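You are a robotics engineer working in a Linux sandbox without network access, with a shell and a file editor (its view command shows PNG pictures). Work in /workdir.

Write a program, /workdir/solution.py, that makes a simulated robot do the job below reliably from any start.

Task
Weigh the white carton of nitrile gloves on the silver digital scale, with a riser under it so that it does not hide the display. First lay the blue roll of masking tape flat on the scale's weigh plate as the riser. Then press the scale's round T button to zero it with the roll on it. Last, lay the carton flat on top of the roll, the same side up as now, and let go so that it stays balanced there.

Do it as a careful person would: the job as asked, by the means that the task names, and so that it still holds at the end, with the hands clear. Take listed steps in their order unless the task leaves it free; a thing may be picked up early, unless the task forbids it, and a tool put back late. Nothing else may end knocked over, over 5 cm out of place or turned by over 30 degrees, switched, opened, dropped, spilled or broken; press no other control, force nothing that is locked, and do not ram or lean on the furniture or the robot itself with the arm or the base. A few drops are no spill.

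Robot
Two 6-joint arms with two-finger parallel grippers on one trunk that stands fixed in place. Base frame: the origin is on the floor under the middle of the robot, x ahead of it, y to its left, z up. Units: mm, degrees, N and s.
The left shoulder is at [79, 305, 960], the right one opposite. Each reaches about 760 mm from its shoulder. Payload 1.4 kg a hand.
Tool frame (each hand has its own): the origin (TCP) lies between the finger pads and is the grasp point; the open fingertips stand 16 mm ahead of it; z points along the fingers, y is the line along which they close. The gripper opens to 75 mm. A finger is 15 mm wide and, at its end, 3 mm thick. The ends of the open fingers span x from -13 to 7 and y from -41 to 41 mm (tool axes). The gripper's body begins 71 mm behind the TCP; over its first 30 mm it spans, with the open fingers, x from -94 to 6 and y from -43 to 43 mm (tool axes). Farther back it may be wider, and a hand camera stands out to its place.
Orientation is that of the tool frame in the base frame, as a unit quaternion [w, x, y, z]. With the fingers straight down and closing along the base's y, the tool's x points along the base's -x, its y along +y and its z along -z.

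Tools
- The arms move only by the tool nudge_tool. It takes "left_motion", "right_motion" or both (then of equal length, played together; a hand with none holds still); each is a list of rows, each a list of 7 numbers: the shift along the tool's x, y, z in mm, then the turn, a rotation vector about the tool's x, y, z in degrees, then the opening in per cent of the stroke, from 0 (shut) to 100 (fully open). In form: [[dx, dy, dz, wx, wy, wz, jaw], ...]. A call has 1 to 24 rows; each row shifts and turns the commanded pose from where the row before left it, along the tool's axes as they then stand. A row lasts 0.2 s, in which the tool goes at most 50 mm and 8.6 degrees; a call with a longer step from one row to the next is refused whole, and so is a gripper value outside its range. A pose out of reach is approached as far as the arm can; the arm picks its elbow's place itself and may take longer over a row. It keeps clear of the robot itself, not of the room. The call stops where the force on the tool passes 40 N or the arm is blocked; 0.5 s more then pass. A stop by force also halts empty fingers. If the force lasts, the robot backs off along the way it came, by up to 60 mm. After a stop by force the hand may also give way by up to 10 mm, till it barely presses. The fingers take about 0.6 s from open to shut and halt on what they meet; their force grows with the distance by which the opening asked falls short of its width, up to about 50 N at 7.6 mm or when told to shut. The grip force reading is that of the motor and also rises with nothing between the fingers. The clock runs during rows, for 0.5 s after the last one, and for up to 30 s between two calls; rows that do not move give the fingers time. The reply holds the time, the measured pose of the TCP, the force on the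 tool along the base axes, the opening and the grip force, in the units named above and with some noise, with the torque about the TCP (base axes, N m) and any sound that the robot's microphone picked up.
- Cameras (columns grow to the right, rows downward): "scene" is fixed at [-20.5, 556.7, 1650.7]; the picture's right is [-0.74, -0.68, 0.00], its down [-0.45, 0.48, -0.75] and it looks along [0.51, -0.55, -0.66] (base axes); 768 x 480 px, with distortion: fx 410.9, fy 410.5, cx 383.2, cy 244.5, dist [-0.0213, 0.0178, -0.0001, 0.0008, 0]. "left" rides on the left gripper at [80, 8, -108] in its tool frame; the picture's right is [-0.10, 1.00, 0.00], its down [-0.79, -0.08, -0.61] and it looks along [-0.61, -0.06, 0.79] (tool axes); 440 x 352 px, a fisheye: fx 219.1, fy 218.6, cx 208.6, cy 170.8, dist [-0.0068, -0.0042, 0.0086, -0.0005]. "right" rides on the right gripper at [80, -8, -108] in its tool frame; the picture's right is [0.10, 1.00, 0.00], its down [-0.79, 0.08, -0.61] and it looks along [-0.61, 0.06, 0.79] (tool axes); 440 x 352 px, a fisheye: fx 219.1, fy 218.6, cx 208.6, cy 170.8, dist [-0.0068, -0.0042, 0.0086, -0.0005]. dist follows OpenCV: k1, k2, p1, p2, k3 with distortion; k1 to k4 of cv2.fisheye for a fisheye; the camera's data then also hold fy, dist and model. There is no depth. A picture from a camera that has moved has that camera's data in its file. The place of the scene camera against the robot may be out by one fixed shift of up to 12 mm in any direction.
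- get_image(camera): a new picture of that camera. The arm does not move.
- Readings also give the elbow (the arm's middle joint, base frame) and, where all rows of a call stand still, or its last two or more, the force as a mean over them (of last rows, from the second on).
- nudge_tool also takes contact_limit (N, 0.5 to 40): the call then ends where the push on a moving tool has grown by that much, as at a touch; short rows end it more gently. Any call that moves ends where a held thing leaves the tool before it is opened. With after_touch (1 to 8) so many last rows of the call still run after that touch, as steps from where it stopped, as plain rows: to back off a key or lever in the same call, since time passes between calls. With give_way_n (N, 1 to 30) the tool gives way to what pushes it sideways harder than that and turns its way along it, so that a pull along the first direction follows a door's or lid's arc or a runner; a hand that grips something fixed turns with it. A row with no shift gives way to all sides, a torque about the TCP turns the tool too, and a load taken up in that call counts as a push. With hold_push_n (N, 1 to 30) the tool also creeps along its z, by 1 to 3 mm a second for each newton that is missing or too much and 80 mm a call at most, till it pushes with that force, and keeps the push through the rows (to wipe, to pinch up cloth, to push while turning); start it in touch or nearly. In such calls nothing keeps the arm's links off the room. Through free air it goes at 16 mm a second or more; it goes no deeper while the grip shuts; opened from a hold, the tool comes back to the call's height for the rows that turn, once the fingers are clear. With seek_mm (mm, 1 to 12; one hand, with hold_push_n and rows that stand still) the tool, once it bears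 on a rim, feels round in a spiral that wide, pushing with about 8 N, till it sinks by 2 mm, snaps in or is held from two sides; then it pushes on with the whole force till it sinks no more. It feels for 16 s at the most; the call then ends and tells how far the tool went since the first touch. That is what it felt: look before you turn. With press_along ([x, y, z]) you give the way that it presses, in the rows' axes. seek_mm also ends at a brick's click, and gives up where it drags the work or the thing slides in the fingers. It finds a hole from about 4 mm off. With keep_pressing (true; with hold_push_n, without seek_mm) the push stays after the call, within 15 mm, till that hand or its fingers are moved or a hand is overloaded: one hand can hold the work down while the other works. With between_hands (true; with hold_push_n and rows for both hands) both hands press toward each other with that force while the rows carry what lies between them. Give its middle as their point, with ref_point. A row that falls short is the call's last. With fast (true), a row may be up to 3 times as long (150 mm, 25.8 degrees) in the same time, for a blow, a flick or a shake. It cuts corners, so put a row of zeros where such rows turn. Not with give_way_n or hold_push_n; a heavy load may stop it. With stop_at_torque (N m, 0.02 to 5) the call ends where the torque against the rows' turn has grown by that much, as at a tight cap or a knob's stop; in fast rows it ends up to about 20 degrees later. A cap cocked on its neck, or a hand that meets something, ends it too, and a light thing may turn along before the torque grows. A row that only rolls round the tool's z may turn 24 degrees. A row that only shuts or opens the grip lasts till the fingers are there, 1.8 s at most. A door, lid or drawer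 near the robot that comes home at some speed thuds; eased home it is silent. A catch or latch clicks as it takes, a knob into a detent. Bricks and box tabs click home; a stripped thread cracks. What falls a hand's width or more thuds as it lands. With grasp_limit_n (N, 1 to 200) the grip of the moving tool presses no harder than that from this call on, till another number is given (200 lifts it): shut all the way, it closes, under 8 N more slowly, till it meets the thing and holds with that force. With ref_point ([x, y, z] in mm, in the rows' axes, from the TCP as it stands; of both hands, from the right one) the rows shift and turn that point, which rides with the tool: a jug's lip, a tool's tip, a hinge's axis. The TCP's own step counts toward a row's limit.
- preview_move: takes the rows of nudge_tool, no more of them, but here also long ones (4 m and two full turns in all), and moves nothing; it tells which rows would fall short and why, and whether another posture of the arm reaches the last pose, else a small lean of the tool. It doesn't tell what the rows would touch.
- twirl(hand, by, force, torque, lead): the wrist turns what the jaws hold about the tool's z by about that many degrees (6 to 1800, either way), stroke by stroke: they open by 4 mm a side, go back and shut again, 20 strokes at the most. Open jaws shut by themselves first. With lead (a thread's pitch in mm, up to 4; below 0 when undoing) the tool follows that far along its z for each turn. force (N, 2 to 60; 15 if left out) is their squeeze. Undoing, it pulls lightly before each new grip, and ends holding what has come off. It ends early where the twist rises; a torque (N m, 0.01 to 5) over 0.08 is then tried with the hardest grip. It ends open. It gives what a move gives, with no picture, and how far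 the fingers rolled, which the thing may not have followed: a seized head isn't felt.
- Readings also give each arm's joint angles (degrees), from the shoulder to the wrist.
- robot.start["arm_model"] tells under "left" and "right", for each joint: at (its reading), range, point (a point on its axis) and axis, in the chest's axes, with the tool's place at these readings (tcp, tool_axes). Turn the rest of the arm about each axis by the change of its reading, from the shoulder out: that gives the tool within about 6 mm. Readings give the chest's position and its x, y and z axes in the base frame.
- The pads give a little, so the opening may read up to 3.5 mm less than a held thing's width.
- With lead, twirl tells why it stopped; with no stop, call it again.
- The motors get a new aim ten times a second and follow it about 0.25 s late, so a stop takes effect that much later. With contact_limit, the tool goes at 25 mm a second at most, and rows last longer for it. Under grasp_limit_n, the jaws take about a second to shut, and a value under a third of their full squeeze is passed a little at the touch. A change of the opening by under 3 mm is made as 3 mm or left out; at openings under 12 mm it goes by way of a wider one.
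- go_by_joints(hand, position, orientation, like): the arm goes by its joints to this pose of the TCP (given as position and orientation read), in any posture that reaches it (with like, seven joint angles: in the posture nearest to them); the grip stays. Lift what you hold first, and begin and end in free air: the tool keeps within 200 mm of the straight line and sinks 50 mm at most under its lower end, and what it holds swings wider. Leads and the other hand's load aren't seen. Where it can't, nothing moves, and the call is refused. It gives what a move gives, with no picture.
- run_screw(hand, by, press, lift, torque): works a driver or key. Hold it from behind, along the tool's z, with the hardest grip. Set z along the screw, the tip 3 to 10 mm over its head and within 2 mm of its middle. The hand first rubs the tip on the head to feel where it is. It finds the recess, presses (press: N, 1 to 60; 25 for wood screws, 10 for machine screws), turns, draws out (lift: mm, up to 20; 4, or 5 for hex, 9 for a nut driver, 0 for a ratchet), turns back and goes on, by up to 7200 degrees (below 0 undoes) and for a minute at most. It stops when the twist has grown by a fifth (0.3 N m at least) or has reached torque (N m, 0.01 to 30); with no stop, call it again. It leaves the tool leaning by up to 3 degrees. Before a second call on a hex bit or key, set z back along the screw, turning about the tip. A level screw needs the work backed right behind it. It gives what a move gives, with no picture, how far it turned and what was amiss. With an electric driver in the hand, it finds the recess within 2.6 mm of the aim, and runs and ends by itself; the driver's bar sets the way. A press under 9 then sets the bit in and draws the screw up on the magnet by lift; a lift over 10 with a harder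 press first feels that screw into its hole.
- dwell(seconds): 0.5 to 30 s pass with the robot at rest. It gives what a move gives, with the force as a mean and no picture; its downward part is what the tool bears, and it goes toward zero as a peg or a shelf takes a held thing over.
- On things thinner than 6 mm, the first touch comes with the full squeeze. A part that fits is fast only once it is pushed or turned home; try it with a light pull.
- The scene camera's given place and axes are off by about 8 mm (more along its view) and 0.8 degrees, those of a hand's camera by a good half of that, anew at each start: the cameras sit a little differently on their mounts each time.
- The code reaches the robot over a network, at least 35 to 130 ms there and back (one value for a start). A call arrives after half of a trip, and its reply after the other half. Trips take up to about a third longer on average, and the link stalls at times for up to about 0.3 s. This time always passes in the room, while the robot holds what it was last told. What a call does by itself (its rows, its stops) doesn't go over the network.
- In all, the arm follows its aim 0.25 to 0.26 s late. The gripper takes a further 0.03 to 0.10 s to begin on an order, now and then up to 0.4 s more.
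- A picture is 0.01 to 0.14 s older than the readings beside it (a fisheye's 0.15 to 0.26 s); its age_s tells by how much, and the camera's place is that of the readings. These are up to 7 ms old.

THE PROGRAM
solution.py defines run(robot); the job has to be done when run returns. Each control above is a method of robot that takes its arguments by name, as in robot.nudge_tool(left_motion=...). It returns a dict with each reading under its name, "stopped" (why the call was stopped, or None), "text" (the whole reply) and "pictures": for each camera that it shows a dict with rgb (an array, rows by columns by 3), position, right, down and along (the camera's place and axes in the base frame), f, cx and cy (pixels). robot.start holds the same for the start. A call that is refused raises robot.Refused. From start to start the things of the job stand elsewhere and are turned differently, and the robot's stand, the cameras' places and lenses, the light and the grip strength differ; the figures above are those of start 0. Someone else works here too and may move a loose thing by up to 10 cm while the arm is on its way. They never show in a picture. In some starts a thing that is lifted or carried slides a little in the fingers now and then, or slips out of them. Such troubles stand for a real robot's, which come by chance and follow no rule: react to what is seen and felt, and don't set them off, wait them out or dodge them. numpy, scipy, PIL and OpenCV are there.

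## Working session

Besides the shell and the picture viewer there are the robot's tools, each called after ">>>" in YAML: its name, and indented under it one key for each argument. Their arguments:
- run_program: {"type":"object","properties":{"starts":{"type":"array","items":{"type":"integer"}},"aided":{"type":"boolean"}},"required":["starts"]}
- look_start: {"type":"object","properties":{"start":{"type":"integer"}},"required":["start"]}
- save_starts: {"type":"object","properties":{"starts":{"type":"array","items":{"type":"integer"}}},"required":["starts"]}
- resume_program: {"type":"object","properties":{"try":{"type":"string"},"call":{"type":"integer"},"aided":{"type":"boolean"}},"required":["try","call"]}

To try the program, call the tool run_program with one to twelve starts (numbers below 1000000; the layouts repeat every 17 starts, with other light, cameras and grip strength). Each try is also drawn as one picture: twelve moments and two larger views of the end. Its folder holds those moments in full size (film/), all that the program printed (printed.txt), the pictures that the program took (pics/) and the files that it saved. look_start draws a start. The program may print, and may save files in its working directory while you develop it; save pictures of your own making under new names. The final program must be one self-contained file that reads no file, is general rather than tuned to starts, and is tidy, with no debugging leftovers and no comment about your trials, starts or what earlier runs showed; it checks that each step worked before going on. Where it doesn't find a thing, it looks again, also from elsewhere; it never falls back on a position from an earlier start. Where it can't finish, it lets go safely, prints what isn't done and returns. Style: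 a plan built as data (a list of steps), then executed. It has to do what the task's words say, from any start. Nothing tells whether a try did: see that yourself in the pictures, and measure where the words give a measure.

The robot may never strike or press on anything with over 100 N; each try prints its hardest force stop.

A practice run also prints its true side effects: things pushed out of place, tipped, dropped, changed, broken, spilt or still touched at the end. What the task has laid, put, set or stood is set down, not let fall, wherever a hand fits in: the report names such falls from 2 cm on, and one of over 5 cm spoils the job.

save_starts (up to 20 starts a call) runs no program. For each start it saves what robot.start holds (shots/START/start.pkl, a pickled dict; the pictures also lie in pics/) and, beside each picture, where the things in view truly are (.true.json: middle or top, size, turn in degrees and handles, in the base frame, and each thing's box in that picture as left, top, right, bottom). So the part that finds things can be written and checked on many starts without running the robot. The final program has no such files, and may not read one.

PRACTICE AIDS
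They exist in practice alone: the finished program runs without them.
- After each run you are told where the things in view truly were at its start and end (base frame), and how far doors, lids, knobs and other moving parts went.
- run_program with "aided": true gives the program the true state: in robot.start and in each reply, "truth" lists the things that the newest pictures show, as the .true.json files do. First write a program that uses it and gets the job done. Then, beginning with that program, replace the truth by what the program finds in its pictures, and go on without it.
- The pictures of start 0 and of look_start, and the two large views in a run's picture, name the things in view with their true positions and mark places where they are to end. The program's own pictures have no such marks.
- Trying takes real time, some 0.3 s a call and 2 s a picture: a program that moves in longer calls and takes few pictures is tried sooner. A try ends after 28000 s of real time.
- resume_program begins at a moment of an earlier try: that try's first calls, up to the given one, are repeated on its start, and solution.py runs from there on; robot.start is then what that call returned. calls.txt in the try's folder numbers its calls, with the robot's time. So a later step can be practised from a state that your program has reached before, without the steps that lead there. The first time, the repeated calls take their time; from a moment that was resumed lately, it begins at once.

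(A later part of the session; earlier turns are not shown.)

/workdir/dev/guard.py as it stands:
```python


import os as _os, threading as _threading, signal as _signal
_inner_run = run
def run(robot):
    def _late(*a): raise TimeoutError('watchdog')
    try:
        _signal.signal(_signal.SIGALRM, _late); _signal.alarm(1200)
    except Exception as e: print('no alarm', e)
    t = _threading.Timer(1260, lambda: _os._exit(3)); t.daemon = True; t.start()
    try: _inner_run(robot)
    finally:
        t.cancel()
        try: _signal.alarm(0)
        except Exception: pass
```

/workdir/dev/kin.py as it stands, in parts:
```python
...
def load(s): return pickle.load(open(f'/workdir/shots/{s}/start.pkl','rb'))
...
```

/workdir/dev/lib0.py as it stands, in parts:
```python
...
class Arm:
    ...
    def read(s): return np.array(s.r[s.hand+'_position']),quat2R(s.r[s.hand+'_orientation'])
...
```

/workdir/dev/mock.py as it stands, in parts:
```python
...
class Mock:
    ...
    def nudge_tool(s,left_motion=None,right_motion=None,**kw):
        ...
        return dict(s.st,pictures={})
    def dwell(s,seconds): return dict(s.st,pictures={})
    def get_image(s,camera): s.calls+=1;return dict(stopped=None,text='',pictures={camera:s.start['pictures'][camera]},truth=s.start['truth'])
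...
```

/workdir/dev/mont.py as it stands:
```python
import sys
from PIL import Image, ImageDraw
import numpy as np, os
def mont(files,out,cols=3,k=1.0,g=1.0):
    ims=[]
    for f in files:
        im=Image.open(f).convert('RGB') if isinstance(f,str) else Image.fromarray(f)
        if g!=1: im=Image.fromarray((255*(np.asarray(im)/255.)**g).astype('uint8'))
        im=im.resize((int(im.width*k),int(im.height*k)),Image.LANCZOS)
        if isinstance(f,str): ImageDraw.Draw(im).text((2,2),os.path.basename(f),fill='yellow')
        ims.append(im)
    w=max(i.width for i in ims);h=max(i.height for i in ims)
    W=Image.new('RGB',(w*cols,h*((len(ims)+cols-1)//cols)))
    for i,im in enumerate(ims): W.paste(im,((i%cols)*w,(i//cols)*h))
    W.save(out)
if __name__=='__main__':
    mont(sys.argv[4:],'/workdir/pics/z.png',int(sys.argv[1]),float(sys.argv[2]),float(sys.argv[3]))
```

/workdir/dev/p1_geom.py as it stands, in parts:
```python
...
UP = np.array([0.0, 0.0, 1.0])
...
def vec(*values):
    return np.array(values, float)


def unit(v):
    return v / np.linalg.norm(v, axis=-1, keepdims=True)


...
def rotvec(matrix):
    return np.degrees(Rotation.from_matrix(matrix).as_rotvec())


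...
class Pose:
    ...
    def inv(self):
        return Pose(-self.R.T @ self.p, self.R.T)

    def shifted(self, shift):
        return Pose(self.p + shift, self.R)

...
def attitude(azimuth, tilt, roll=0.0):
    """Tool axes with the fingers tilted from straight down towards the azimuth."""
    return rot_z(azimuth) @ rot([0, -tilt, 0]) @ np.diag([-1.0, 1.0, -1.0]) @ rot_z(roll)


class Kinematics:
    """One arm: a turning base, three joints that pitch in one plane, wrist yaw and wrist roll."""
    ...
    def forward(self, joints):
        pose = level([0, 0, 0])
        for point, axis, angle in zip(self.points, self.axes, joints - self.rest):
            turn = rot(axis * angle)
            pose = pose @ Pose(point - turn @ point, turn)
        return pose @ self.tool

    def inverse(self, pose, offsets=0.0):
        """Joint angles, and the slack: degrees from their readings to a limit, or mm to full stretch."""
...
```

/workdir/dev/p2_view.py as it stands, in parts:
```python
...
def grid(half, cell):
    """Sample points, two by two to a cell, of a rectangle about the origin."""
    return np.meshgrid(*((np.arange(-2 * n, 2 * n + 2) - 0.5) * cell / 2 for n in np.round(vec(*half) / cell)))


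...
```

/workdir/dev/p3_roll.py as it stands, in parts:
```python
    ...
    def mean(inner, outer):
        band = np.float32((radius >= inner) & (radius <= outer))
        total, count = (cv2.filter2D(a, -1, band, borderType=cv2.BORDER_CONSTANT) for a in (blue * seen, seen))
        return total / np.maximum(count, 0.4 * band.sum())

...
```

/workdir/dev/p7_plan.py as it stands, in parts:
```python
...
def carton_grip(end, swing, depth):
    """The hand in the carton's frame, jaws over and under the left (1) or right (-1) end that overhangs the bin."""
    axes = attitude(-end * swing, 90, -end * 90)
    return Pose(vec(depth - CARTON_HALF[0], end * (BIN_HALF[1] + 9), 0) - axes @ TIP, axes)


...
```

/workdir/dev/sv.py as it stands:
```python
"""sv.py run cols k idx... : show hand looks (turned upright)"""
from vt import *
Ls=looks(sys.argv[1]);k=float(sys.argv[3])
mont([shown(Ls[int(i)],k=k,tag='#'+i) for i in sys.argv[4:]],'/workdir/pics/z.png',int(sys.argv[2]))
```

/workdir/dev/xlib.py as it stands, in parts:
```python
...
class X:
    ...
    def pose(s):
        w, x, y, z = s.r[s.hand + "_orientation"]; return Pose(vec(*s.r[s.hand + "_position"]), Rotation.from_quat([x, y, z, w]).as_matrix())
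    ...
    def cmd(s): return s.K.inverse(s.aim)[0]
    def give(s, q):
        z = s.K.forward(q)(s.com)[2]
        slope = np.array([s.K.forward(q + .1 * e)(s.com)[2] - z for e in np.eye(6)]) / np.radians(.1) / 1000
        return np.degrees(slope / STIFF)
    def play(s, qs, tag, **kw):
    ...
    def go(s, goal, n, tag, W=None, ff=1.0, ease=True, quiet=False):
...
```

```bash
cd /workdir; head -32 runs/014_start1/printed.txt | cut -c1-170 | grep -v '^STOP'
```

```text
t0 gap 3 mm 2.5 deg None , -0.13, 0.46, -0.66, -0.31, 2.38] F [3.0, -1.0, 2.0] w 64.1
t1 gap 3 mm 2.9 deg None  -0.04, 0.55, -1.04, -0.23, 2.65] F [-0.0, -0.0, 1.0] w 64.1
t2 gap 3 mm 3.0 deg None , -0.03, 0.52, -0.99, -0.23, 2.73] F [-1.0, 1.0, 1.0] w 64.1
t3 gap 3 mm 3.0 deg None .08, 0.05, 0.53, -1.23, -0.4, 2.68] F [0.0, 1.0, 1.0] w 64.1
t4 gap 3 mm 3.0 deg None [0.08, 0.1, 0.5, -1.34, -0.53, 2.6] F [1.0, 1.0, 1.0] w 64.1
t5 gap 3 mm 3.2 deg None .1, 0.12, 0.59, -1.55, -0.5, 2.73] F [-2.0, 1.0, 2.0] w 64.1
t6 gap 4 mm 3.4 deg None 08, 0.16, 0.63, -1.71, -0.66, 2.93] F [0.0, 1.0, 2.0] w 64.1
t7 gap 4 mm 3.1 deg None 22, 0.04, 0.39, -1.02, -0.45, 2.8] F [-1.0, 1.0, 0.0] w 64.1
t8 gap 5 mm 3.1 deg None 21, 0.1, 0.39, -1.23, -0.49, 2.73] F [-1.0, 0.0, 2.0] w 64.1
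t9 gap 5 mm 3.1 deg None 2, 0.16, 0.46, -1.55, -0.59, 2.49] F [-1.0, 0.0, 1.0] w 64.1
t10 gap 5 mm 2.9 deg None 22, 0.12, 0.42, -1.43, -0.7, 2.33] F [-1.0, 1.0, 0.0] w 64.1
t11 gap 5 mm 3.3 deg None 24, 0.11, 0.4, -1.37, -0.74, 2.71] F [-2.0, 0.0, 2.0] w 64.1
t12 gap 6 mm 2.9 deg None 3, 0.06, 0.38, -1.33, -0.67, 2.28] F [-1.0, 2.0, 2.0] w 64.1
t13 gap 6 mm 3.1 deg None .32, 0.14, 0.4, -1.49, -0.69, 2.5] F [-1.0, 1.0, 1.0] w 64.1
{'fast': True} gap 9 mm 12.3 deg None .91, 0.5, 0.4, -1.38, -0.52, 12.03] F [1.0, 2.0, 1.0] w 64.1
back gap 6 mm 2.3 deg None  -0.92, -0.17, 2.74, 0.52, -0.91] F [-1.0, 2.0, -0.0] w 64.1
{'contact_limit': 40} gap 0 mm 0.3 deg None 01, -0.05, -0.06, 0.24, 0.1, 0.28] F [-1.0, 2.0, 1.0] w 64.1
back gap 6 mm 2.6 deg None  -0.87, -0.38, 3.03, 0.68, -1.15] F [1.0, -1.0, -0.0] w 64.1
{'give_way_n': 30} gap 0 mm 0.2 deg None .01, -0.03, -0.18, 0.38, 0.1, 0.08] F [0.0, 1.0, 2.0] w 64.1
back gap 6 mm 2.6 deg None , -0.83, -0.49, 3.17, 0.65, -1.06] F [2.0, 0.0, -0.0] w 64.1
{'stop_at_torque': 5} gap 1 mm 0.3 deg None 0.02, 0.07, -0.32, 0.46, 0.23, 0.2] F [1.0, 0.0, 2.0] w 64.1
back gap 6 mm 2.6 deg None  -0.78, -0.56, 3.09, 0.59, -1.22] F [1.0, -2.0, -0.0] w 64.1
{'ref_point': [0, 0, 1]} gap 1 mm 0.3 deg None -0.06, 0.0, -0.3, 0.54, 0.07, 0.29] F [0.0, 1.0, 2.0] w 64.1
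back gap 6 mm 2.6 deg None 5, -0.8, -0.55, 3.21, 0.74, -0.94] F [1.0, 0.0, -0.0] w 64.1
t: 123.7
left_position: [589.0, -63.1, 1109.5]
left_orientation: [-0.306, 0.523, -0.448, 0.657]
left_contact_force: [-0.5, 0.9, 1.8]
left_wrist_torque: [0.37, -0.18, 0.0]
left_gripper_width: 64.1
left_finger_force: 54.9
```

```bash
cd /workdir/dev; cat > x5.py <<'EOF'

def run(robot):
    x = X(robot); P0 = x.pose(); x.com = carton_grip(1, 25, 75).inv().p
    def show(tag, aim):
        Q = x.pose()
        print(tag, "z", (Q.p - P0.p).round(1).tolist(), rotvec(Q.R @ P0.R.T).round(1).tolist(), "gap %.0f mm %.1f deg" % (np.linalg.norm(aim.p - Q.p), np.linalg.norm(rotvec(aim.R @ Q.R.T))), "res", (x.K.inverse(aim)[0] - x.q()).round(2).tolist(), "t", x.r["t"], "B" if x.r["stopped"] else "")
    def aim_for(P, W):
        q = x.K.inverse(P)[0]; return x.K.forward(q + x.give(q) * W)
    def joints(P, W, tag):
        aim = aim_for(P, W); q = Rotation.from_matrix(aim.R).as_quat()
        try: x.r = robot.go_by_joints(hand="left", position=list(map(float, aim.p)), orientation=[float(q[3]), *map(float, q[:3])])
        except robot.Refused as e: print("refused", e)
        x.aim = aim; show(tag, aim)
    def nudge(P, W, tag, **kw):
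        aim = aim_for(P, W); c0, c1 = x.cmd(), x.K.inverse(aim)[0]
        x.play([c0 + (c1 - c0) * (i + 1) / 4 for i in range(4)], tag, **kw); show(tag, aim)
    for h in (40, 60, 50, 80): joints(P0.shifted(h * UP), 4.2, "joints%d" % h)
    print(x.r["text"][-300:])
    x.r = robot.nudge_tool(left_motion=[[0] * 7] * 3); show("still", x.aim)
    nudge(P0.shifted(50 * UP), 4.2, "down")
    for kw in (dict(fast=True), dict(contact_limit=40), dict(give_way_n=30), dict(stop_at_torque=5), {}):
        joints(P0.shifted(45 * UP), 4.2, "reset")
        nudge(P0.shifted(80 * UP), 4.2, str(kw), **kw)
EOF
cat p1_geom.py p2_view.py p6_arm.py p7_plan.py xlib.py x5.py guard.py > ../solution.py
```

```text
(no output)
```

>>> resume_program:
  try: "010_start1"
  call: 81

```text
start 1: the program ran to its end; ended at 123 s after 16 calls; force stops 0; side effects: glove box is still touched; picture: runs/015_start1/film.png
truly, at the start (base frame, mm): masking tape middle [487.0, 403.0, 952.0], turned -7.0 degrees; digital scale pan top [588.0, 123.0, 958.0], turned -90.0 degrees; digital scale tare button middle [484.0, 68.0, 959.0], slid to -0.0 (shut 0.0, open 2.0); box of nitrile gloves middle [590.0, -170.0, 1098.0], turned -90.0 degrees; bolt middle [502.0, -203.0, 953.0], turned 75.0 degrees; bolt middle [516.0, -203.0, 958.0], turned 82.0 degrees; bolt middle [529.0, -203.0, 953.0], turned 95.0 degrees; bolt middle [537.0, -199.0, 961.0], turned 78.0 degrees; bolt middle [562.0, -202.0, 953.0], turned 66.0 degrees; bolt middle [497.0, -138.0, 953.0], turned -109.0 degrees; bolt middle [572.0, -205.0, 958.0], turned 86.0 degrees; bolt middle [516.0, -141.0, 960.0], turned -96.0 degrees; bolt middle [528.0, -137.0, 953.0], turned -94.0 degrees; bolt middle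 [538.0, -138.0, 960.0], turned -97.0 degrees; raw timing cover middle [228.0, -684.0, 735.0], turned -93.0 degrees; bolt middle [560.0, -137.0, 953.0], turned -70.0 degrees
truly, at the end (base frame, mm): masking tape middle [589.0, 122.0, 970.0], turned -39.0 degrees; digital scale pan top [588.0, 123.0, 958.0], turned -90.0 degrees; digital scale tare button middle [484.0, 68.0, 959.0], slid to -0.0 (shut 0.0, open 2.0); box of nitrile gloves middle [598.0, -176.0, 1112.0], turned -88.0 degrees; parts bin middle [590.0, -170.0, 1002.0], turned -90.0 degrees; bolt middle [599.0, -139.0, 959.0], turned -111.0 degrees; bolt middle [575.0, -137.0, 956.0], turned -89.0 degrees; bolt middle [538.0, -139.0, 960.0], turned -97.0 degrees; bolt middle [588.0, -137.0, 953.0], turned -104.0 degrees; bolt middle [622.0, -137.0, 953.0], turned -86.0 degrees; bolt middle [560.0, -137.0, 953.0], turned -70.0 degrees; bolt middle [647.0, -138.0, 953.0], turned -110.0 degrees; bolt middle [515.0, -141.0, 959.0], turned -96.0 degrees; bolt middle [528.0, -137.0, 953.0], turned -95.0 degrees; bolt middle [678.0, -137.0, 953.0], turned -94.0 degrees; bolt middle [497.0, -138.0, 953.0], turned -109.0 degrees
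truly, parts that move: digital scale tare button slides from 0 (shut) to 2 (open) mm: -0 at the start, -0 to -0 on the way, -0 at the end
2, -6.62, 0.08, 3.13] t 104.5 
joints50 z [2.9, -0.2, 49.1] [0.1, 0.2, 0.1] gap 73 mm 12.9 deg res [0.14, -2.61, -0.82, -8.06, 0.1, 3.19] t 105.2 
joints80 z [4.1, -1.1, 62.3] [0.9, 1.3, 0.2] gap 91 mm 14.2 deg res [0.12, -3.11, -2.58, -7.16, 0.03, 3.19] t 106.1 
1, -1.1]
right_wrist_torque: [0.02, 0.06, 0.01]
right_gripper_width: 75.0
right_finger_force: 0.0
right_joint angles: [-22.4, -16.5, 0.0, 86.0, 74.2, 89.5, 0.2]
right_elbow: [9.0, -279.0, 1213.1]
chest position: [0.1, 0.0, 960.0]
chest axes: [[1.0, 0.0, -0.0001], [0.0, 1.0, 0.0], [0.0001, 0.0, 1.0]]
still z [5.8, -1.5, 26.3] [6.5, 5.8, 0.0] gap 126 mm 21.4 deg res [0.25, -3.86, -3.2, -12.07, 0.27, 5.11] t 107.7 B
down z [3.5, 1.1, 13.6] [3.6, 3.2, 0.2] gap 108 mm 17.5 deg res [0.3, -3.22, -3.84, -8.54, 0.23, 4.21] t 109.1 
reset z [2.9, 0.4, 28.2] [1.4, 1.5, 0.4] gap 89 mm 14.7 deg res [0.1, -2.84, -2.42, -7.89, -0.21, 3.51] t 109.9 
STOP stopped in row 4 (left hand): the arm was blocked; the commanded pose is now the measured one []
{'fast': True} z [5.6, -1.1, 27.3] [6.9, 5.3, 0.2] gap 125 mm 21.4 deg res [0.2, -3.76, -3.34, -11.69, 0.02, 5.78] t 111.7 B
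reset z [4.0, 0.6, 38.2] [1.0, 0.6, 0.3] gap 79 mm 13.8 deg res [0.24, -2.78, -1.18, -8.18, 0.03, 3.63] t 112.5 
STOP stopped in row 4 (left hand): the arm was blocked; the commanded pose is now the measured one []
{'contact_limit': 40} z [6.1, -2.3, 26.7] [7.0, 5.4, 0.3] gap 126 mm 21.5 deg res [0.1, -4.04, -2.98, -11.84, -0.13, 5.8] t 115.0 B
reset z [4.0, -0.3, 34.2] [1.0, 1.0, 0.2] gap 83 mm 14.0 deg res [0.19, -3.0, -1.45, -8.05, 0.1, 3.46] t 115.8 
STOP stopped in row 4 (left hand): the arm was blocked; the commanded pose is now the measured one []
{'give_way_n': 30} z [6.1, -2.0, 26.7] [6.9, 5.3, 0.1] gap 126 mm 21.4 deg res [0.19, -3.99, -3.13, -11.68, 0.14, 5.79] t 117.7 B
reset z [4.1, -0.3, 36.8] [1.1, 0.8, 0.3] gap 81 mm 14.0 deg res [0.15, -2.93, -1.03, -8.44, -0.07, 3.63] t 118.5 
STOP stopped in row 4 (left hand): the arm was blocked; the commanded pose is now the measured one []
{'stop_at_torque': 5} z [5.6, -1.4, 27.6] [7.3, 5.5, 0.2] gap 125 mm 21.8 deg res [0.17, -3.79, -2.9, -12.4, -0.0, 5.99] t 120.4 B
reset z [3.6, -0.4, 39.2] [1.1, 0.4, 0.2] gap 78 mm 13.8 deg res [0.14, -2.82, -1.0, -8.16, 0.0, 3.88] t 121.2 
STOP stopped in row 4 (left hand): the arm was blocked; the commanded pose is now the measured one []
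{} z [6.1, -2.1, 27.3] [7.4, 5.4, 0.0] gap 125 mm 21.8 deg res [0.19, -3.98, -2.71, -12.34, 0.18, 6.08] t 123.1 B
```

```bash
cd /workdir; head -12 runs/015_start1/printed.txt | cut -c1-170
```

```text
joints40 z [4.7, -0.8, 19.3] [1.0, 1.4, 0.0] gap 93 mm 14.3 deg res [0.24, -3.59, -2.44, -6.93, 0.26, 3.13] t 103.7 
joints60 z [3.0, -0.5, 48.9] [0.3, 0.5, 0.1] gap 84 mm 13.2 deg res [0.12, -2.93, -2.32, -6.62, 0.08, 3.13] t 104.5 
joints50 z [2.9, -0.2, 49.1] [0.1, 0.2, 0.1] gap 73 mm 12.9 deg res [0.14, -2.61, -0.82, -8.06, 0.1, 3.19] t 105.2 
joints80 z [4.1, -1.1, 62.3] [0.9, 1.3, 0.2] gap 91 mm 14.2 deg res [0.12, -3.11, -2.58, -7.16, 0.03, 3.19] t 106.1 
1, -1.1]
right_wrist_torque: [0.02, 0.06, 0.01]
right_gripper_width: 75.0
right_finger_force: 0.0
right_joint angles: [-22.4, -16.5, 0.0, 86.0, 74.2, 89.5, 0.2]
right_elbow: [9.0, -279.0, 1213.1]
chest position: [0.1, 0.0, 960.0]
chest axes: [[1.0, 0.0, -0.0001], [0.0, 1.0, 0.0], [0.0001, 0.0, 1.0]]
```

```bash
cd /workdir/dev
cat > x6.py <<'EOF'

def run(robot):
    x = X(robot, jaw=100); rng = np.random.default_rng(1)
    P = x.pose(); x.go(Pose(vec(*P.p[:2], 1010), P.R), 8, "raise", quiet=True)
    x.go(Pose(vec(320, 330, 1150), attitude(10, 35)), 10, "rest", quiet=True)
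    for name, C in (("tilt", Pose(vec(540, 250, 1080), attitude(-5, 35))), ("flat", Pose(vec(560, 60, 1180), attitude(-25, 90, -90)))):
        q0, q1 = x.q(), x.K.inverse(C)[0]
        x.play([q0 + (q1 - q0) * s for s in np.linspace(0, 1, 22)[1:]], "travel")
        for i in range(45):
            size = rng.choice([3, 6, 12, 25]); d = unit(rng.normal(size=3)) * size
            here = x.pose().p
            if np.linalg.norm(here + d - C.p) > 35: d = -d
            n = int(rng.choice([2, 4, 8]))
            x.go(Pose(here + d, C.R), n, f"{name} {size} {n}", quiet=True)
            if i % 5 == 0: x.play([x.cmd()] * 2, "wait")
    pickle.dump(x.log, open("xlog.pkl", "wb"))
EOF
cat p1_geom.py xlib.py x6.py guard.py > ../solution.py
```

```text
(no output)
```

>>> run_program:
  starts: [0,1,5]

```text
start 0: the program crashed; ended at 14 s after 6 calls; force stops 0; side effects: none; picture: runs/016_start0/film.png
truly, at the start (base frame, mm): masking tape middle [620.0, 244.0, 952.0], turned 101.0 degrees; digital scale pan top [588.0, 70.0, 958.0], turned -90.0 degrees; digital scale tare button middle [484.0, 15.0, 959.0], slid to -0.0 (shut 0.0, open 2.0); box of nitrile gloves middle [590.0, -220.0, 1098.0], turned -90.0 degrees; bolt middle [516.0, -253.0, 958.0], turned 82.0 degrees; bolt middle [529.0, -253.0, 953.0], turned 95.0 degrees; bolt middle [537.0, -249.0, 961.0], turned 78.0 degrees; parts bin middle [590.0, -220.0, 1002.0], turned -90.0 degrees; raw timing cover middle [228.0, -734.0, 735.0], turned -93.0 degrees; digital scale middle [570.0, 70.0, 949.0], turned -90.0 degrees
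truly, at the end (base frame, mm): masking tape middle [620.0, 244.0, 952.0], turned 101.0 degrees; digital scale pan top [588.0, 70.0, 958.0], turned -90.0 degrees; digital scale tare button middle [484.0, 15.0, 959.0], slid to -0.0 (shut 0.0, open 2.0); box of nitrile gloves middle [590.0, -220.0, 1098.0], turned -90.0 degrees; digital scale middle [570.0, 70.0, 949.0], turned -90.0 degrees; bolt middle [516.0, -253.0, 958.0], turned 82.0 degrees; bolt middle [529.0, -253.0, 953.0], turned 95.0 degrees; bolt middle [537.0, -249.0, 961.0], turned 78.0 degrees; marker pen middle [850.0, 350.0, 949.0], turned -90.0 degrees; parts bin middle [590.0, -220.0, 1002.0], turned -90.0 degrees; ink pad middle [850.0, 100.0, 948.0], turned -90.0 degrees; raw timing cover middle [228.0, -734.0, 735.0], turned -93.0 degrees
truly, parts that move: digital scale tare button slides from 0 (shut) to 2 (open) mm: -0 at the start, -0 to -0 on the way, -0 at the end
Traceback (most recent call last):
  File "solution.py", line 211, in run
    try: _inner_run(robot)
         ~~~~~~~~~~^^^^^^^
  File "solution.py", line 198, in run
    x.go(Pose(here + d, C.R), n, f"{name} {size} {n}", quiet=True)
    ~~~~^^^^^^^^^^^^^^^^^^^^^^^^^^^^^^^^^^^^^^^^^^^^^^^^^^^^^^^^^^
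  File "solution.py", line 180, in go
    s.play(qs + qs[-1:], tag); s.log[-1]["goal"] = s.K.inverse(goal)[0]
    ~~~~~~^^^^^^^^^^^^^^^^^^^
  File "solution.py", line 164, in play
    rows += [[*map(float, rot(-turn * i / parts) @ step.p / parts), *map(float, turn / parts), s.jaw] for i in range(parts)]
                          ~~~^^^^^^^^^^^^^^^^^^^
  File "solution.py", line 26, in rot
    return cv2.Rodrigues(np.radians(np.asarray(rotvec, float)))[0]
           ~~~~~~~~~~~~~^^^^^^^^^^^^^^^^^^^^^^^^^^^^^^^^^^^^^^^
  File "solution.py", line 206, in _late
    def _late(*a): raise TimeoutError('watchdog')
                   ^^^^^^^^^^^^^^^^^^^^^^^^^^^^^^
TimeoutError: watchdog

start 1: the program crashed; ended at 15 s after 7 calls; force stops 0; side effects: none; picture: runs/016_start1/film.png
truly, at the start (base frame, mm): masking tape middle [487.0, 403.0, 952.0], turned -7.0 degrees; digital scale pan top [588.0, 123.0, 958.0], turned -90.0 degrees; digital scale tare button middle [484.0, 68.0, 959.0], slid to -0.0 (shut 0.0, open 2.0); box of nitrile gloves middle [590.0, -170.0, 1098.0], turned -90.0 degrees; bolt middle [502.0, -203.0, 953.0], turned 75.0 degrees; bolt middle [516.0, -203.0, 958.0], turned 82.0 degrees; bolt middle [529.0, -203.0, 953.0], turned 95.0 degrees; bolt middle [537.0, -199.0, 961.0], turned 78.0 degrees; bolt middle [562.0, -202.0, 953.0], turned 66.0 degrees; bolt middle [497.0, -138.0, 953.0], turned -109.0 degrees; bolt middle [572.0, -205.0, 958.0], turned 86.0 degrees; bolt middle [516.0, -141.0, 960.0], turned -96.0 degrees; bolt middle [528.0, -137.0, 953.0], turned -94.0 degrees; bolt middle [538.0, -138.0, 960.0], turned -97.0 degrees; raw timing cover middle [228.0, -684.0, 735.0], turned -93.0 degrees; bolt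 middle [560.0, -137.0, 953.0], turned -70.0 degrees
truly, at the end (base frame, mm): masking tape middle [487.0, 403.0, 952.0], turned -7.0 degrees; digital scale pan top [588.0, 123.0, 958.0], turned -90.0 degrees; digital scale tare button middle [484.0, 68.0, 959.0], slid to -0.0 (shut 0.0, open 2.0); box of nitrile gloves middle [590.0, -170.0, 1098.0], turned -90.0 degrees; digital scale middle [570.0, 123.0, 949.0], turned -90.0 degrees; bolt middle [502.0, -203.0, 953.0], turned 75.0 degrees; bolt middle [516.0, -203.0, 958.0], turned 82.0 degrees; bolt middle [529.0, -203.0, 953.0], turned 95.0 degrees; bolt middle [537.0, -199.0, 961.0], turned 78.0 degrees; bolt middle [562.0, -202.0, 953.0], turned 66.0 degrees; bolt middle [497.0, -138.0, 953.0], turned -109.0 degrees; ink pad middle [850.0, 150.0, 948.0], turned -90.0 degrees; bolt middle [572.0, -205.0, 958.0], turned 86.0 degrees; bolt middle [516.0, -141.0, 960.0], turned -96.0 degrees; bolt middle [528.0, -137.0, 953.0], turned -94.0 degrees; bolt middle [538.0, -138.0, 960.0], turned -97.0 degrees
truly, parts that move: digital scale tare button slides from 0 (shut) to 2 (open) mm: -0 at the start, -0 to -0 on the way, -0 at the end
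Traceback (most recent call last):
  File "solution.py", line 211, in run
    try: _inner_run(robot)
         ~~~~~~~~~~^^^^^^^
  File "solution.py", line 198, in run
    x.go(Pose(here + d, C.R), n, f"{name} {size} {n}", quiet=True)
    ~~~~^^^^^^^^^^^^^^^^^^^^^^^^^^^^^^^^^^^^^^^^^^^^^^^^^^^^^^^^^^
  File "solution.py", line 180, in go
    s.play(qs + qs[-1:], tag); s.log[-1]["goal"] = s.K.inverse(goal)[0]
    ~~~~~~^^^^^^^^^^^^^^^^^^^
  File "solution.py", line 162, in play
    step = s.aim.inv() @ s.K.forward(q); s.aim = s.aim @ step; turn = rotvec(step.R)
                                                                      ~~~~~~^^^^^^^^
  File "solution.py", line 30, in rotvec
    return np.degrees(Rotation.from_matrix(matrix).as_rotvec())
                      ~~~~~~~~~~~~~~~~~~~~^^^^^^^^
  File "scipy/spatial/transform/_rotation.pyx", line 1143, in scipy.spatial.transform._rotation.Rotation.from_matrix
ValueError: Non-positive determinant (left-handed or null coordinate frame) in rotation matrix 0: [[5.04427657e-27 5.28749434e-29 7.23800808e-27]
 [5.28749434e-29 5.54243927e-31 7.58700008e-29]
 [7.23800808e-27 7.58700008e-29 1.03857828e-26]].

start 5: the program crashed; ended at 75 s after 39 calls; force stops 2, the hardest at 40 N; side effects: masking tape is still touched; picture: runs/016_start5/film.png
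truly, at the start (base frame, mm): masking tape middle [493.0, 200.0, 952.0], turned 26.0 degrees; digital scale pan top [515.0, -10.0, 958.0], turned -90.0 degrees; digital scale tare button middle [411.0, -65.0, 959.0], slid to -0.0 (shut 0.0, open 2.0); box of nitrile gloves middle [590.0, -270.0, 1098.0], turned -90.0 degrees; bolt middle [516.0, -303.0, 958.0], turned 82.0 degrees; bolt middle [529.0, -303.0, 953.0], turned 95.0 degrees; bolt middle [537.0, -299.0, 961.0], turned 78.0 degrees; bolt middle [562.0, -302.0, 953.0], turned 66.0 degrees; bolt middle [572.0, -305.0, 958.0], turned 86.0 degrees; bolt middle [592.0, -303.0, 953.0], turned 86.0 degrees; bolt middle [606.0, -302.0, 953.0], turned 97.0 degrees; parts bin middle [590.0, -270.0, 1002.0], turned -90.0 degrees; digital scale middle [497.0, -10.0, 949.0], turned -90.0 degrees; raw timing cover middle [228.0, -784.0, 735.0], turned -93.0 degrees
truly, at the end (base frame, mm): masking tape middle [507.0, 130.0, 953.0], turned 80.0 degrees; digital scale pan top [515.0, -10.0, 958.0], turned -90.0 degrees; digital scale tare button middle [411.0, -65.0, 959.0], slid to -0.0 (shut 0.0, open 2.0); box of nitrile gloves middle [590.0, -270.0, 1098.0], turned -90.0 degrees; digital scale middle [497.0, -10.0, 949.0], turned -90.0 degrees; marker pen middle [777.0, 270.0, 949.0], turned -90.0 degrees; bolt middle [516.0, -303.0, 958.0], turned 82.0 degrees; bolt middle [529.0, -303.0, 953.0], turned 95.0 degrees; bolt middle [537.0, -299.0, 961.0], turned 78.0 degrees; bolt middle [562.0, -302.0, 953.0], turned 66.0 degrees; bolt middle [572.0, -305.0, 958.0], turned 86.0 degrees; bolt middle [592.0, -303.0, 953.0], turned 86.0 degrees; bolt middle [606.0, -302.0, 953.0], turned 97.0 degrees; parts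 bin middle [590.0, -270.0, 1002.0], turned -90.0 degrees; ink pad middle [850.0, 50.0, 948.0], turned -90.0 degrees; raw timing cover middle [228.0, -784.0, 735.0], turned -93.0 degrees
truly, parts that move: digital scale tare button slides from 0 (shut) to 2 (open) mm: -0 at the start, -0 to -0 on the way, -0 at the end
STOP stopped in row 7 (left hand): the force on the tool passed its limit at 40 N (the readings are from after the stop); the commanded pose is now the measured one []
STOP stopped in row 5 (left hand): the force on the tool passed its limit at 40 N (the readings are from after the stop); the commanded pose is now the measured one []
STOP None ['left hand out of reach, approached as far as the arm can']
Traceback (most recent call last):
  File "solution.py", line 211, in run
    try: _inner_run(robot)
         ~~~~~~~~~~^^^^^^^
  File "solution.py", line 198, in run
    x.go(Pose(here + d, C.R), n, f"{name} {size} {n}", quiet=True)
    ~~~~^^^^^^^^^^^^^^^^^^^^^^^^^^^^^^^^^^^^^^^^^^^^^^^^^^^^^^^^^^
  File "solution.py", line 180, in go
    s.play(qs + qs[-1:], tag); s.log[-1]["goal"] = s.K.inverse(goal)[0]
    ~~~~~~^^^^^^^^^^^^^^^^^^^
  File "solution.py", line 162, in play
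    step = s.aim.inv() @ s.K.forward(q); s.aim = s.aim @ step; turn = rotvec(step.R)
                                                                      ~~~~~~^^^^^^^^
  File "solution.py", line 30, in rotvec
    return np.degrees(Rotation.from_matrix(matrix).as_rotvec())
                      ~~~~~~~~~~~~~~~~~~~~^^^^^^^^
  File "scipy/spatial/transform/_rotation.pyx", line 1143, in scipy.spatial.transform._rotation.Rotation.from_matrix
ValueError: Non-positive determinant (left-handed or null coordinate frame) in rotation matrix 0: [[ 653.32812853  150.4946986  -710.01976669]
 [ 149.93008973   34.53652564 -162.94006438]
 [-685.01035161 -157.79272604  744.45117054]].
```

```bash
cd /workdir/dev; sed -i 's/alarm(1200)/alarm(480)/; s/Timer(1260/Timer(520/' guard.py
sed -i 's/step = s.aim.inv() @ s.K.forward(q); s.aim = s.aim @ step;/new = s.K.forward(q); step = s.aim.inv() @ new; s.aim = new;/' xlib.py
python3 - <<'EOF'
s=open('mock.py').read()
s=s.replace("    def dwell(","""    def go_by_joints(s,hand,position,orientation,like=None):
        json.dumps([position,orientation,like]);s.calls+=1
        s.st[hand+'_position']=list(position);s.st[hand+'_orientation']=list(orientation);s.st['t']+=1
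        return dict(s.st,pictures={})
    def dwell(""")
open('mock.py','w').write(s)
EOF
cat p1_geom.py xlib.py x6.py guard.py > ../solution.py; timeout 60 python3 mock.py 0 | tail -5
```

```text
MOCK: out of reach left [ 546.  234. 1097.] -0.0
MOCK: out of reach left [ 550.  259. 1107.] -0.0
MOCK: out of reach left [ 543.  264. 1111.] -0.0
MOCK: out of reach left [ 542.  264. 1111.] -0.0
MOCK done 0 112 calls 1.0s
```

```bash
cd /workdir/dev; sed -i 's/Pose(vec(540, 250, 1080), attitude(-5, 35))/Pose(vec(520, 250, 1060), attitude(-5, 42))/' x6.py; cat p1_geom.py xlib.py x6.py guard.py > ../solution.py; timeout 60 python3 mock.py 0 1 5| tail -5
```

```text
MOCK done 0 112 calls 1.6s
MOCK done 1 112 calls 1.6s
MOCK done 5 112 calls 1.3s
```

>>> run_program:
  starts: [0,5]

```text
start 0: the program ran to its end; ended at 192 s after 112 calls; force stops 0; side effects: none; picture: runs/017_start0/film.png
truly, at the start (base frame, mm): masking tape middle [620.0, 244.0, 952.0], turned 101.0 degrees; digital scale pan top [588.0, 70.0, 958.0], turned -90.0 degrees; digital scale tare button middle [484.0, 15.0, 959.0], slid to -0.0 (shut 0.0, open 2.0); box of nitrile gloves middle [590.0, -220.0, 1098.0], turned -90.0 degrees; bolt middle [516.0, -253.0, 958.0], turned 82.0 degrees; bolt middle [529.0, -253.0, 953.0], turned 95.0 degrees; bolt middle [537.0, -249.0, 961.0], turned 78.0 degrees; parts bin middle [590.0, -220.0, 1002.0], turned -90.0 degrees; raw timing cover middle [228.0, -734.0, 735.0], turned -93.0 degrees; digital scale middle [570.0, 70.0, 949.0], turned -90.0 degrees
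truly, at the end (base frame, mm): masking tape middle [620.0, 244.0, 952.0], turned 101.0 degrees; digital scale pan top [588.0, 70.0, 958.0], turned -90.0 degrees; digital scale tare button middle [484.0, 15.0, 959.0], slid to -0.0 (shut 0.0, open 2.0); box of nitrile gloves middle [590.0, -220.0, 1098.0], turned -90.0 degrees; digital scale middle [570.0, 70.0, 949.0], turned -90.0 degrees; bolt middle [516.0, -253.0, 958.0], turned 82.0 degrees; bolt middle [529.0, -253.0, 953.0], turned 95.0 degrees; bolt middle [537.0, -249.0, 961.0], turned 78.0 degrees; parts bin middle [590.0, -220.0, 1002.0], turned -90.0 degrees; ink pad middle [850.0, 100.0, 948.0], turned -90.0 degrees; raw timing cover middle [228.0, -734.0, 735.0], turned -93.0 degrees; rubber stamp middle [870.0, -100.0, 979.0], turned -90.0 degrees
truly, parts that move: digital scale tare button slides from 0 (shut) to 2 (open) mm: -0 at the start, -0 to -0 on the way, -0 at the end

start 5: the program ran to its end; ended at 191 s after 112 calls; force stops 0; side effects: none; picture: runs/017_start5/film.png
truly, at the start (base frame, mm): masking tape middle [493.0, 200.0, 952.0], turned 26.0 degrees; digital scale pan top [515.0, -10.0, 958.0], turned -90.0 degrees; digital scale tare button middle [411.0, -65.0, 959.0], slid to -0.0 (shut 0.0, open 2.0); box of nitrile gloves middle [590.0, -270.0, 1098.0], turned -90.0 degrees; bolt middle [516.0, -303.0, 958.0], turned 82.0 degrees; bolt middle [529.0, -303.0, 953.0], turned 95.0 degrees; bolt middle [537.0, -299.0, 961.0], turned 78.0 degrees; bolt middle [562.0, -302.0, 953.0], turned 66.0 degrees; bolt middle [572.0, -305.0, 958.0], turned 86.0 degrees; bolt middle [592.0, -303.0, 953.0], turned 86.0 degrees; bolt middle [606.0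, -302.0, 953.0], turned 97.0 degrees; parts bin middle [590.0, -270.0, 1002.0], turned -90.0 degrees; digital scale middle [497.0, -10.0, 949.0], turned -90.0 degrees; raw timing cover middle [228.0, -784.0, 735.0], turned -93.0 degrees
truly, at the end (base frame, mm): masking tape middle [493.0, 200.0, 952.0], turned 26.0 degrees; digital scale pan top [515.0, -10.0, 958.0], turned -90.0 degrees; digital scale tare button middle [411.0, -65.0, 959.0], slid to -0.0 (shut 0.0, open 2.0); box of nitrile gloves middle [590.0, -270.0, 1098.0], turned -90.0 degrees; digital scale middle [497.0, -10.0, 949.0], turned -90.0 degrees; bolt middle [516.0, -303.0, 958.0], turned 82.0 degrees; bolt middle [529.0, -303.0, 953.0], turned 95.0 degrees; bolt middle [537.0, -299.0, 961.0], turned 78.0 degrees; bolt middle [562.0, -302.0, 953.0], turned 66.0 degrees; marker pen middle [777.0, 270.0, 949.0], turned -90.0 degrees; bolt middle [572.0, -305.0, 958.0], turned 86.0 degrees; bolt middle [592.0, -303.0, 953.0], turned 86.0 degrees; ink pad middle [850.0, 50.0, 948.0], turned -90.0 degrees; bolt middle [606.0, -302.0, 953.0], turned 97.0 degrees; parts bin middle [590.0, -270.0, 1002.0], turned -90.0 degrees; rubber stamp middle [870.0, -150.0, 979.0], turned -90.0 degrees
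truly, parts that move: digital scale tare button slides from 0 (shut) to 2 (open) mm: -0 at the start, -0 to -0 on the way, -0 at the end
```

```bash
cd /workdir/dev; cat > y2.py <<'EOF'
from vt import *
import matplotlib; matplotlib.use('Agg'); import matplotlib.pyplot as plt
fs=sorted(glob.glob('/workdir/runs/017*/xlog.pkl'))
fig,ax=plt.subplots(2*len(fs),6,figsize=(17,4.6*len(fs)))
for a,f in enumerate(fs):
    K=Kinematics(load(0),'left');Ls=pickle.load(open(f,'rb'))
    for b,name in enumerate(('tilt','flat')):
        S=[L for L in Ls if L['tag'].startswith(name)]
        for j in range(6):
            A=ax[2*a+b,j];n=np.array([int(L['tag'].split()[2]) for L in S])
            A.scatter([L['q'][j]-L['q0'][j] for L in S],[L['c'][j]-L['q'][j] for L in S],c=np.log2(n),s=14,cmap='brg');A.grid();A.set_title(f'{name} j{j+1}',fontsize=8);A.set_ylim(-1.5,1.5)
        e=np.array([K.forward(L['q']).p-K.forward(L['goal']).p for L in S]);print(f[-20:],name,'err mean',e.mean(0).round(1),'sd',e.std(0).round(1),'max',np.abs(e).max(0).round(1))
    w=np.array([K.forward(L['q']).p-K.forward(L['q0']).p for L in Ls if L['tag']=='wait']);print('wait creep',np.abs(w).max(0).round(2))
plt.tight_layout();plt.savefig('/workdir/pics/z.png',dpi=90)
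EOF
timeout 100 python3 y2.py
```

```text
Traceback (most recent call last):
  File "/workdir/dev/y2.py", line 2, in <module>
    import matplotlib; matplotlib.use('Agg'); import matplotlib.pyplot as plt
    ^^^^^^^^^^^^^^^^^
ModuleNotFoundError: No module named 'matplotlib'
```

```bash
cd /workdir/dev; cat > y2.py <<'EOF'
from vt import *
fs=sorted(glob.glob('/workdir/runs/017*/xlog.pkl'));ims=[]
def scat(x,y,c,title,xr,yr):
    im=np.full((220,260,3),255,np.uint8);U=lambda a,b:(int(130+a/xr*125),int(110-b/yr*105))
    for v in np.arange(-1,1.1,.5): cv2.line(im,U(-xr,v),U(xr,v),(200,200,200) if v else (0,0,0))
    cv2.line(im,U(0,-yr),U(0,yr),(0,0,0))
    for a,b,n in zip(x,y,c): cv2.circle(im,U(a,b),2,{2:(255,0,0),4:(0,160,0),8:(0,0,255)}[n],-1)
    cv2.putText(im,title,(3,12),0,.4,(0,0,0));return im
for a,f in enumerate(fs):
    K=Kinematics(load(0),'left');Ls=pickle.load(open(f,'rb'))
    for b,name in enumerate(('tilt','flat')):
        S=[L for L in Ls if L['tag'].startswith(name)]
        for j in range(6):
            n=np.array([int(L['tag'].split()[2]) for L in S])
            ims.append(scat(np.clip([L['q'][j]-L['q0'][j] for L in S],-3,3),[L['c'][j]-L['q'][j] for L in S],n,f'{name} j{j+1}',3,1.3))
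        e=np.array([K.forward(L['q']).p-K.forward(L['goal']).p for L in S]);print(f[-20:],name,'err mean',e.mean(0).round(1),'sd',e.std(0).round(1),'max',np.abs(e).max(0).round(1))
    w=np.array([K.forward(L['q']).p-K.forward(L['q0']).p for L in Ls if L['tag']=='wait']);print('wait creep',np.abs(w).max(0).round(2))
mont(ims,'/workdir/pics/z.png',6)
EOF
timeout 100 python3 y2.py
```

```text
/017_start0/xlog.pkl tilt err mean [-0.4 -0.2 -0.7] sd [0.7 1.  2.1] max [2.  2.1 5.1]
/017_start0/xlog.pkl flat err mean [-0.2 -0.2 -0.6] sd [0.6 1.  2.3] max [1.8 1.9 5.6]
wait creep [0.2 0.1 0.2]
/017_start5/xlog.pkl tilt err mean [-0.4  0.2 -1.2] sd [1.  1.1 2.1] max [3.  3.2 4.7]
/017_start5/xlog.pkl flat err mean [-0.6 -0.1 -2.5] sd [0.6 0.7 2.1] max [1.7 1.5 6.3]
wait creep [0.4 0.7 0.1]
```

View /workdir/pics/z.png

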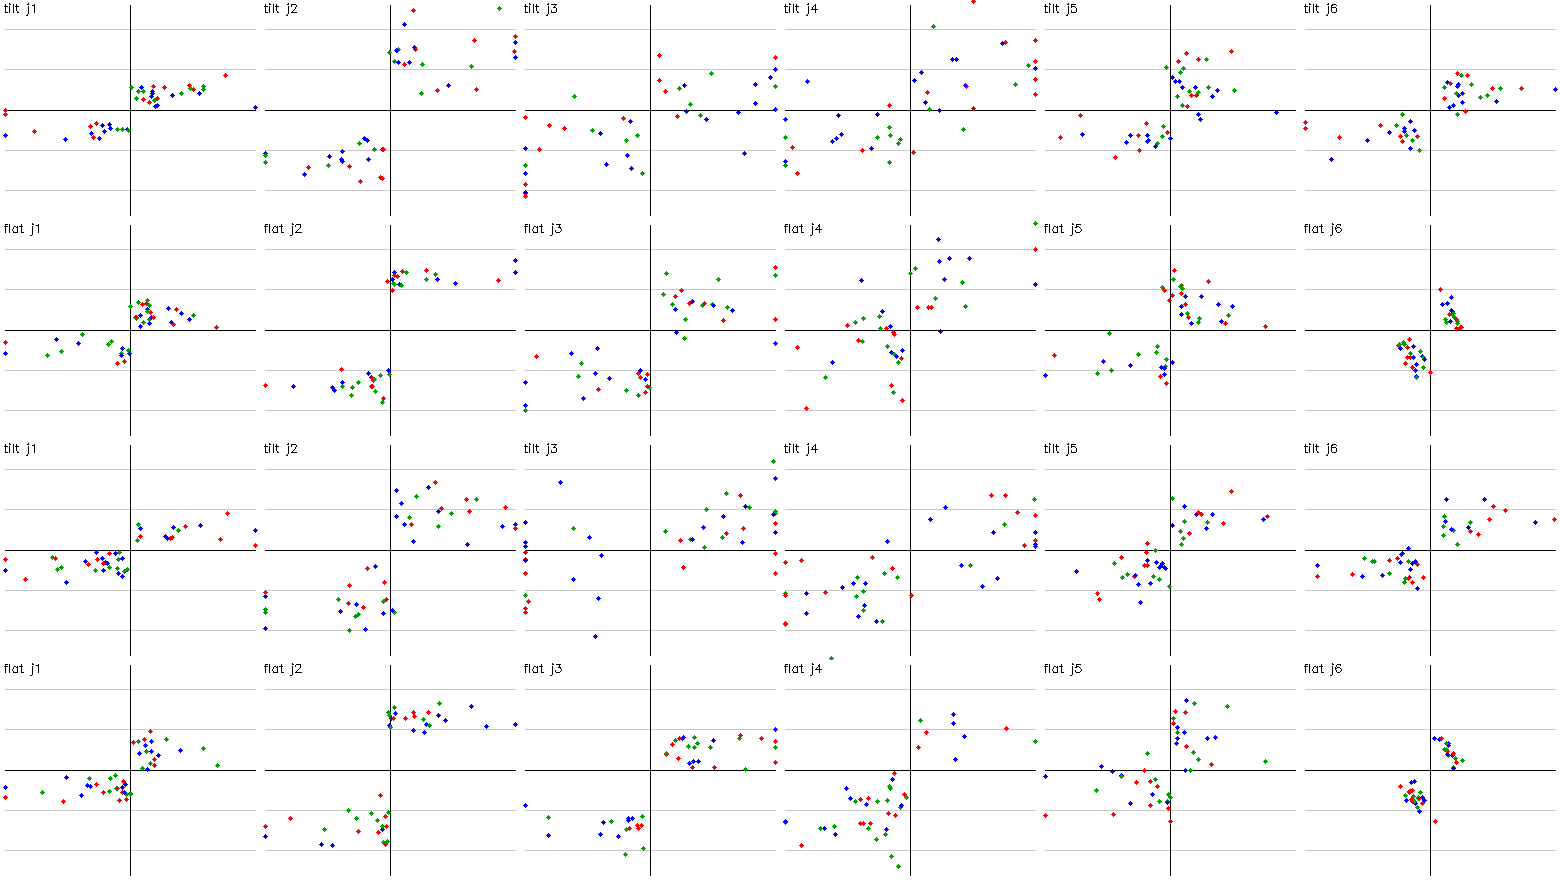

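```bash
cd /workdir/dev; cat > y3.py <<'EOF'
from vt import *
from scipy.optimize import least_squares
K=Kinematics(load(0),'left');runs=[]
for f in sorted(glob.glob('/workdir/runs/017*/xlog.pkl')):
    S=[L for L in pickle.load(open(f,'rb')) if L['tag'][:4] in('tilt','flat')]
    for L in S:
        P=K.forward(L['q']);L['J']=np.array([np.r_[K.forward(L['q']+e).p-P.p,2*rotvec(K.forward(L['q']+e).R@P.R.T)] for e in np.eye(6)]).T
    runs.append(S)
def errs(d,g):
    out=[]
    for S in runs:
        b=np.zeros(6)
        for L in S:
            r=L['c']-L['q']-np.sign(L['lag'])*d-b;out.append(L['J']@r);b=b+g*r
    return np.array(out)
for g in(0,.15,.3,.5):
    r=least_squares(lambda d:errs(d,g).ravel(),np.full(6,.4));e=errs(r.x,g);print(g,r.x.round(2),'rms',np.sqrt((e**2).mean(0)).round(2),np.abs(e[:,2]).max().round(1))
EOF
timeout 100 python3 y3.py; timeout 100 python3 sv.py 010_start1 4 0.9 9 11 13 14 15 17 19 23
```

```text
0 [0.19 0.56 0.37 0.44 0.27 0.25] rms [0.78 0.58 1.77 0.28 0.61 0.31] 4.4
0.15 [0.19 0.57 0.37 0.35 0.26 0.27] rms [0.73 0.58 1.3  0.28 0.46 0.3 ] 4.4
0.3 [0.19 0.57 0.37 0.34 0.26 0.27] rms [0.73 0.6  1.33 0.29 0.47 0.31] 4.3
0.5 [0.18 0.57 0.37 0.34 0.26 0.27] rms [0.75 0.61 1.41 0.3  0.49 0.33] 4.6
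```

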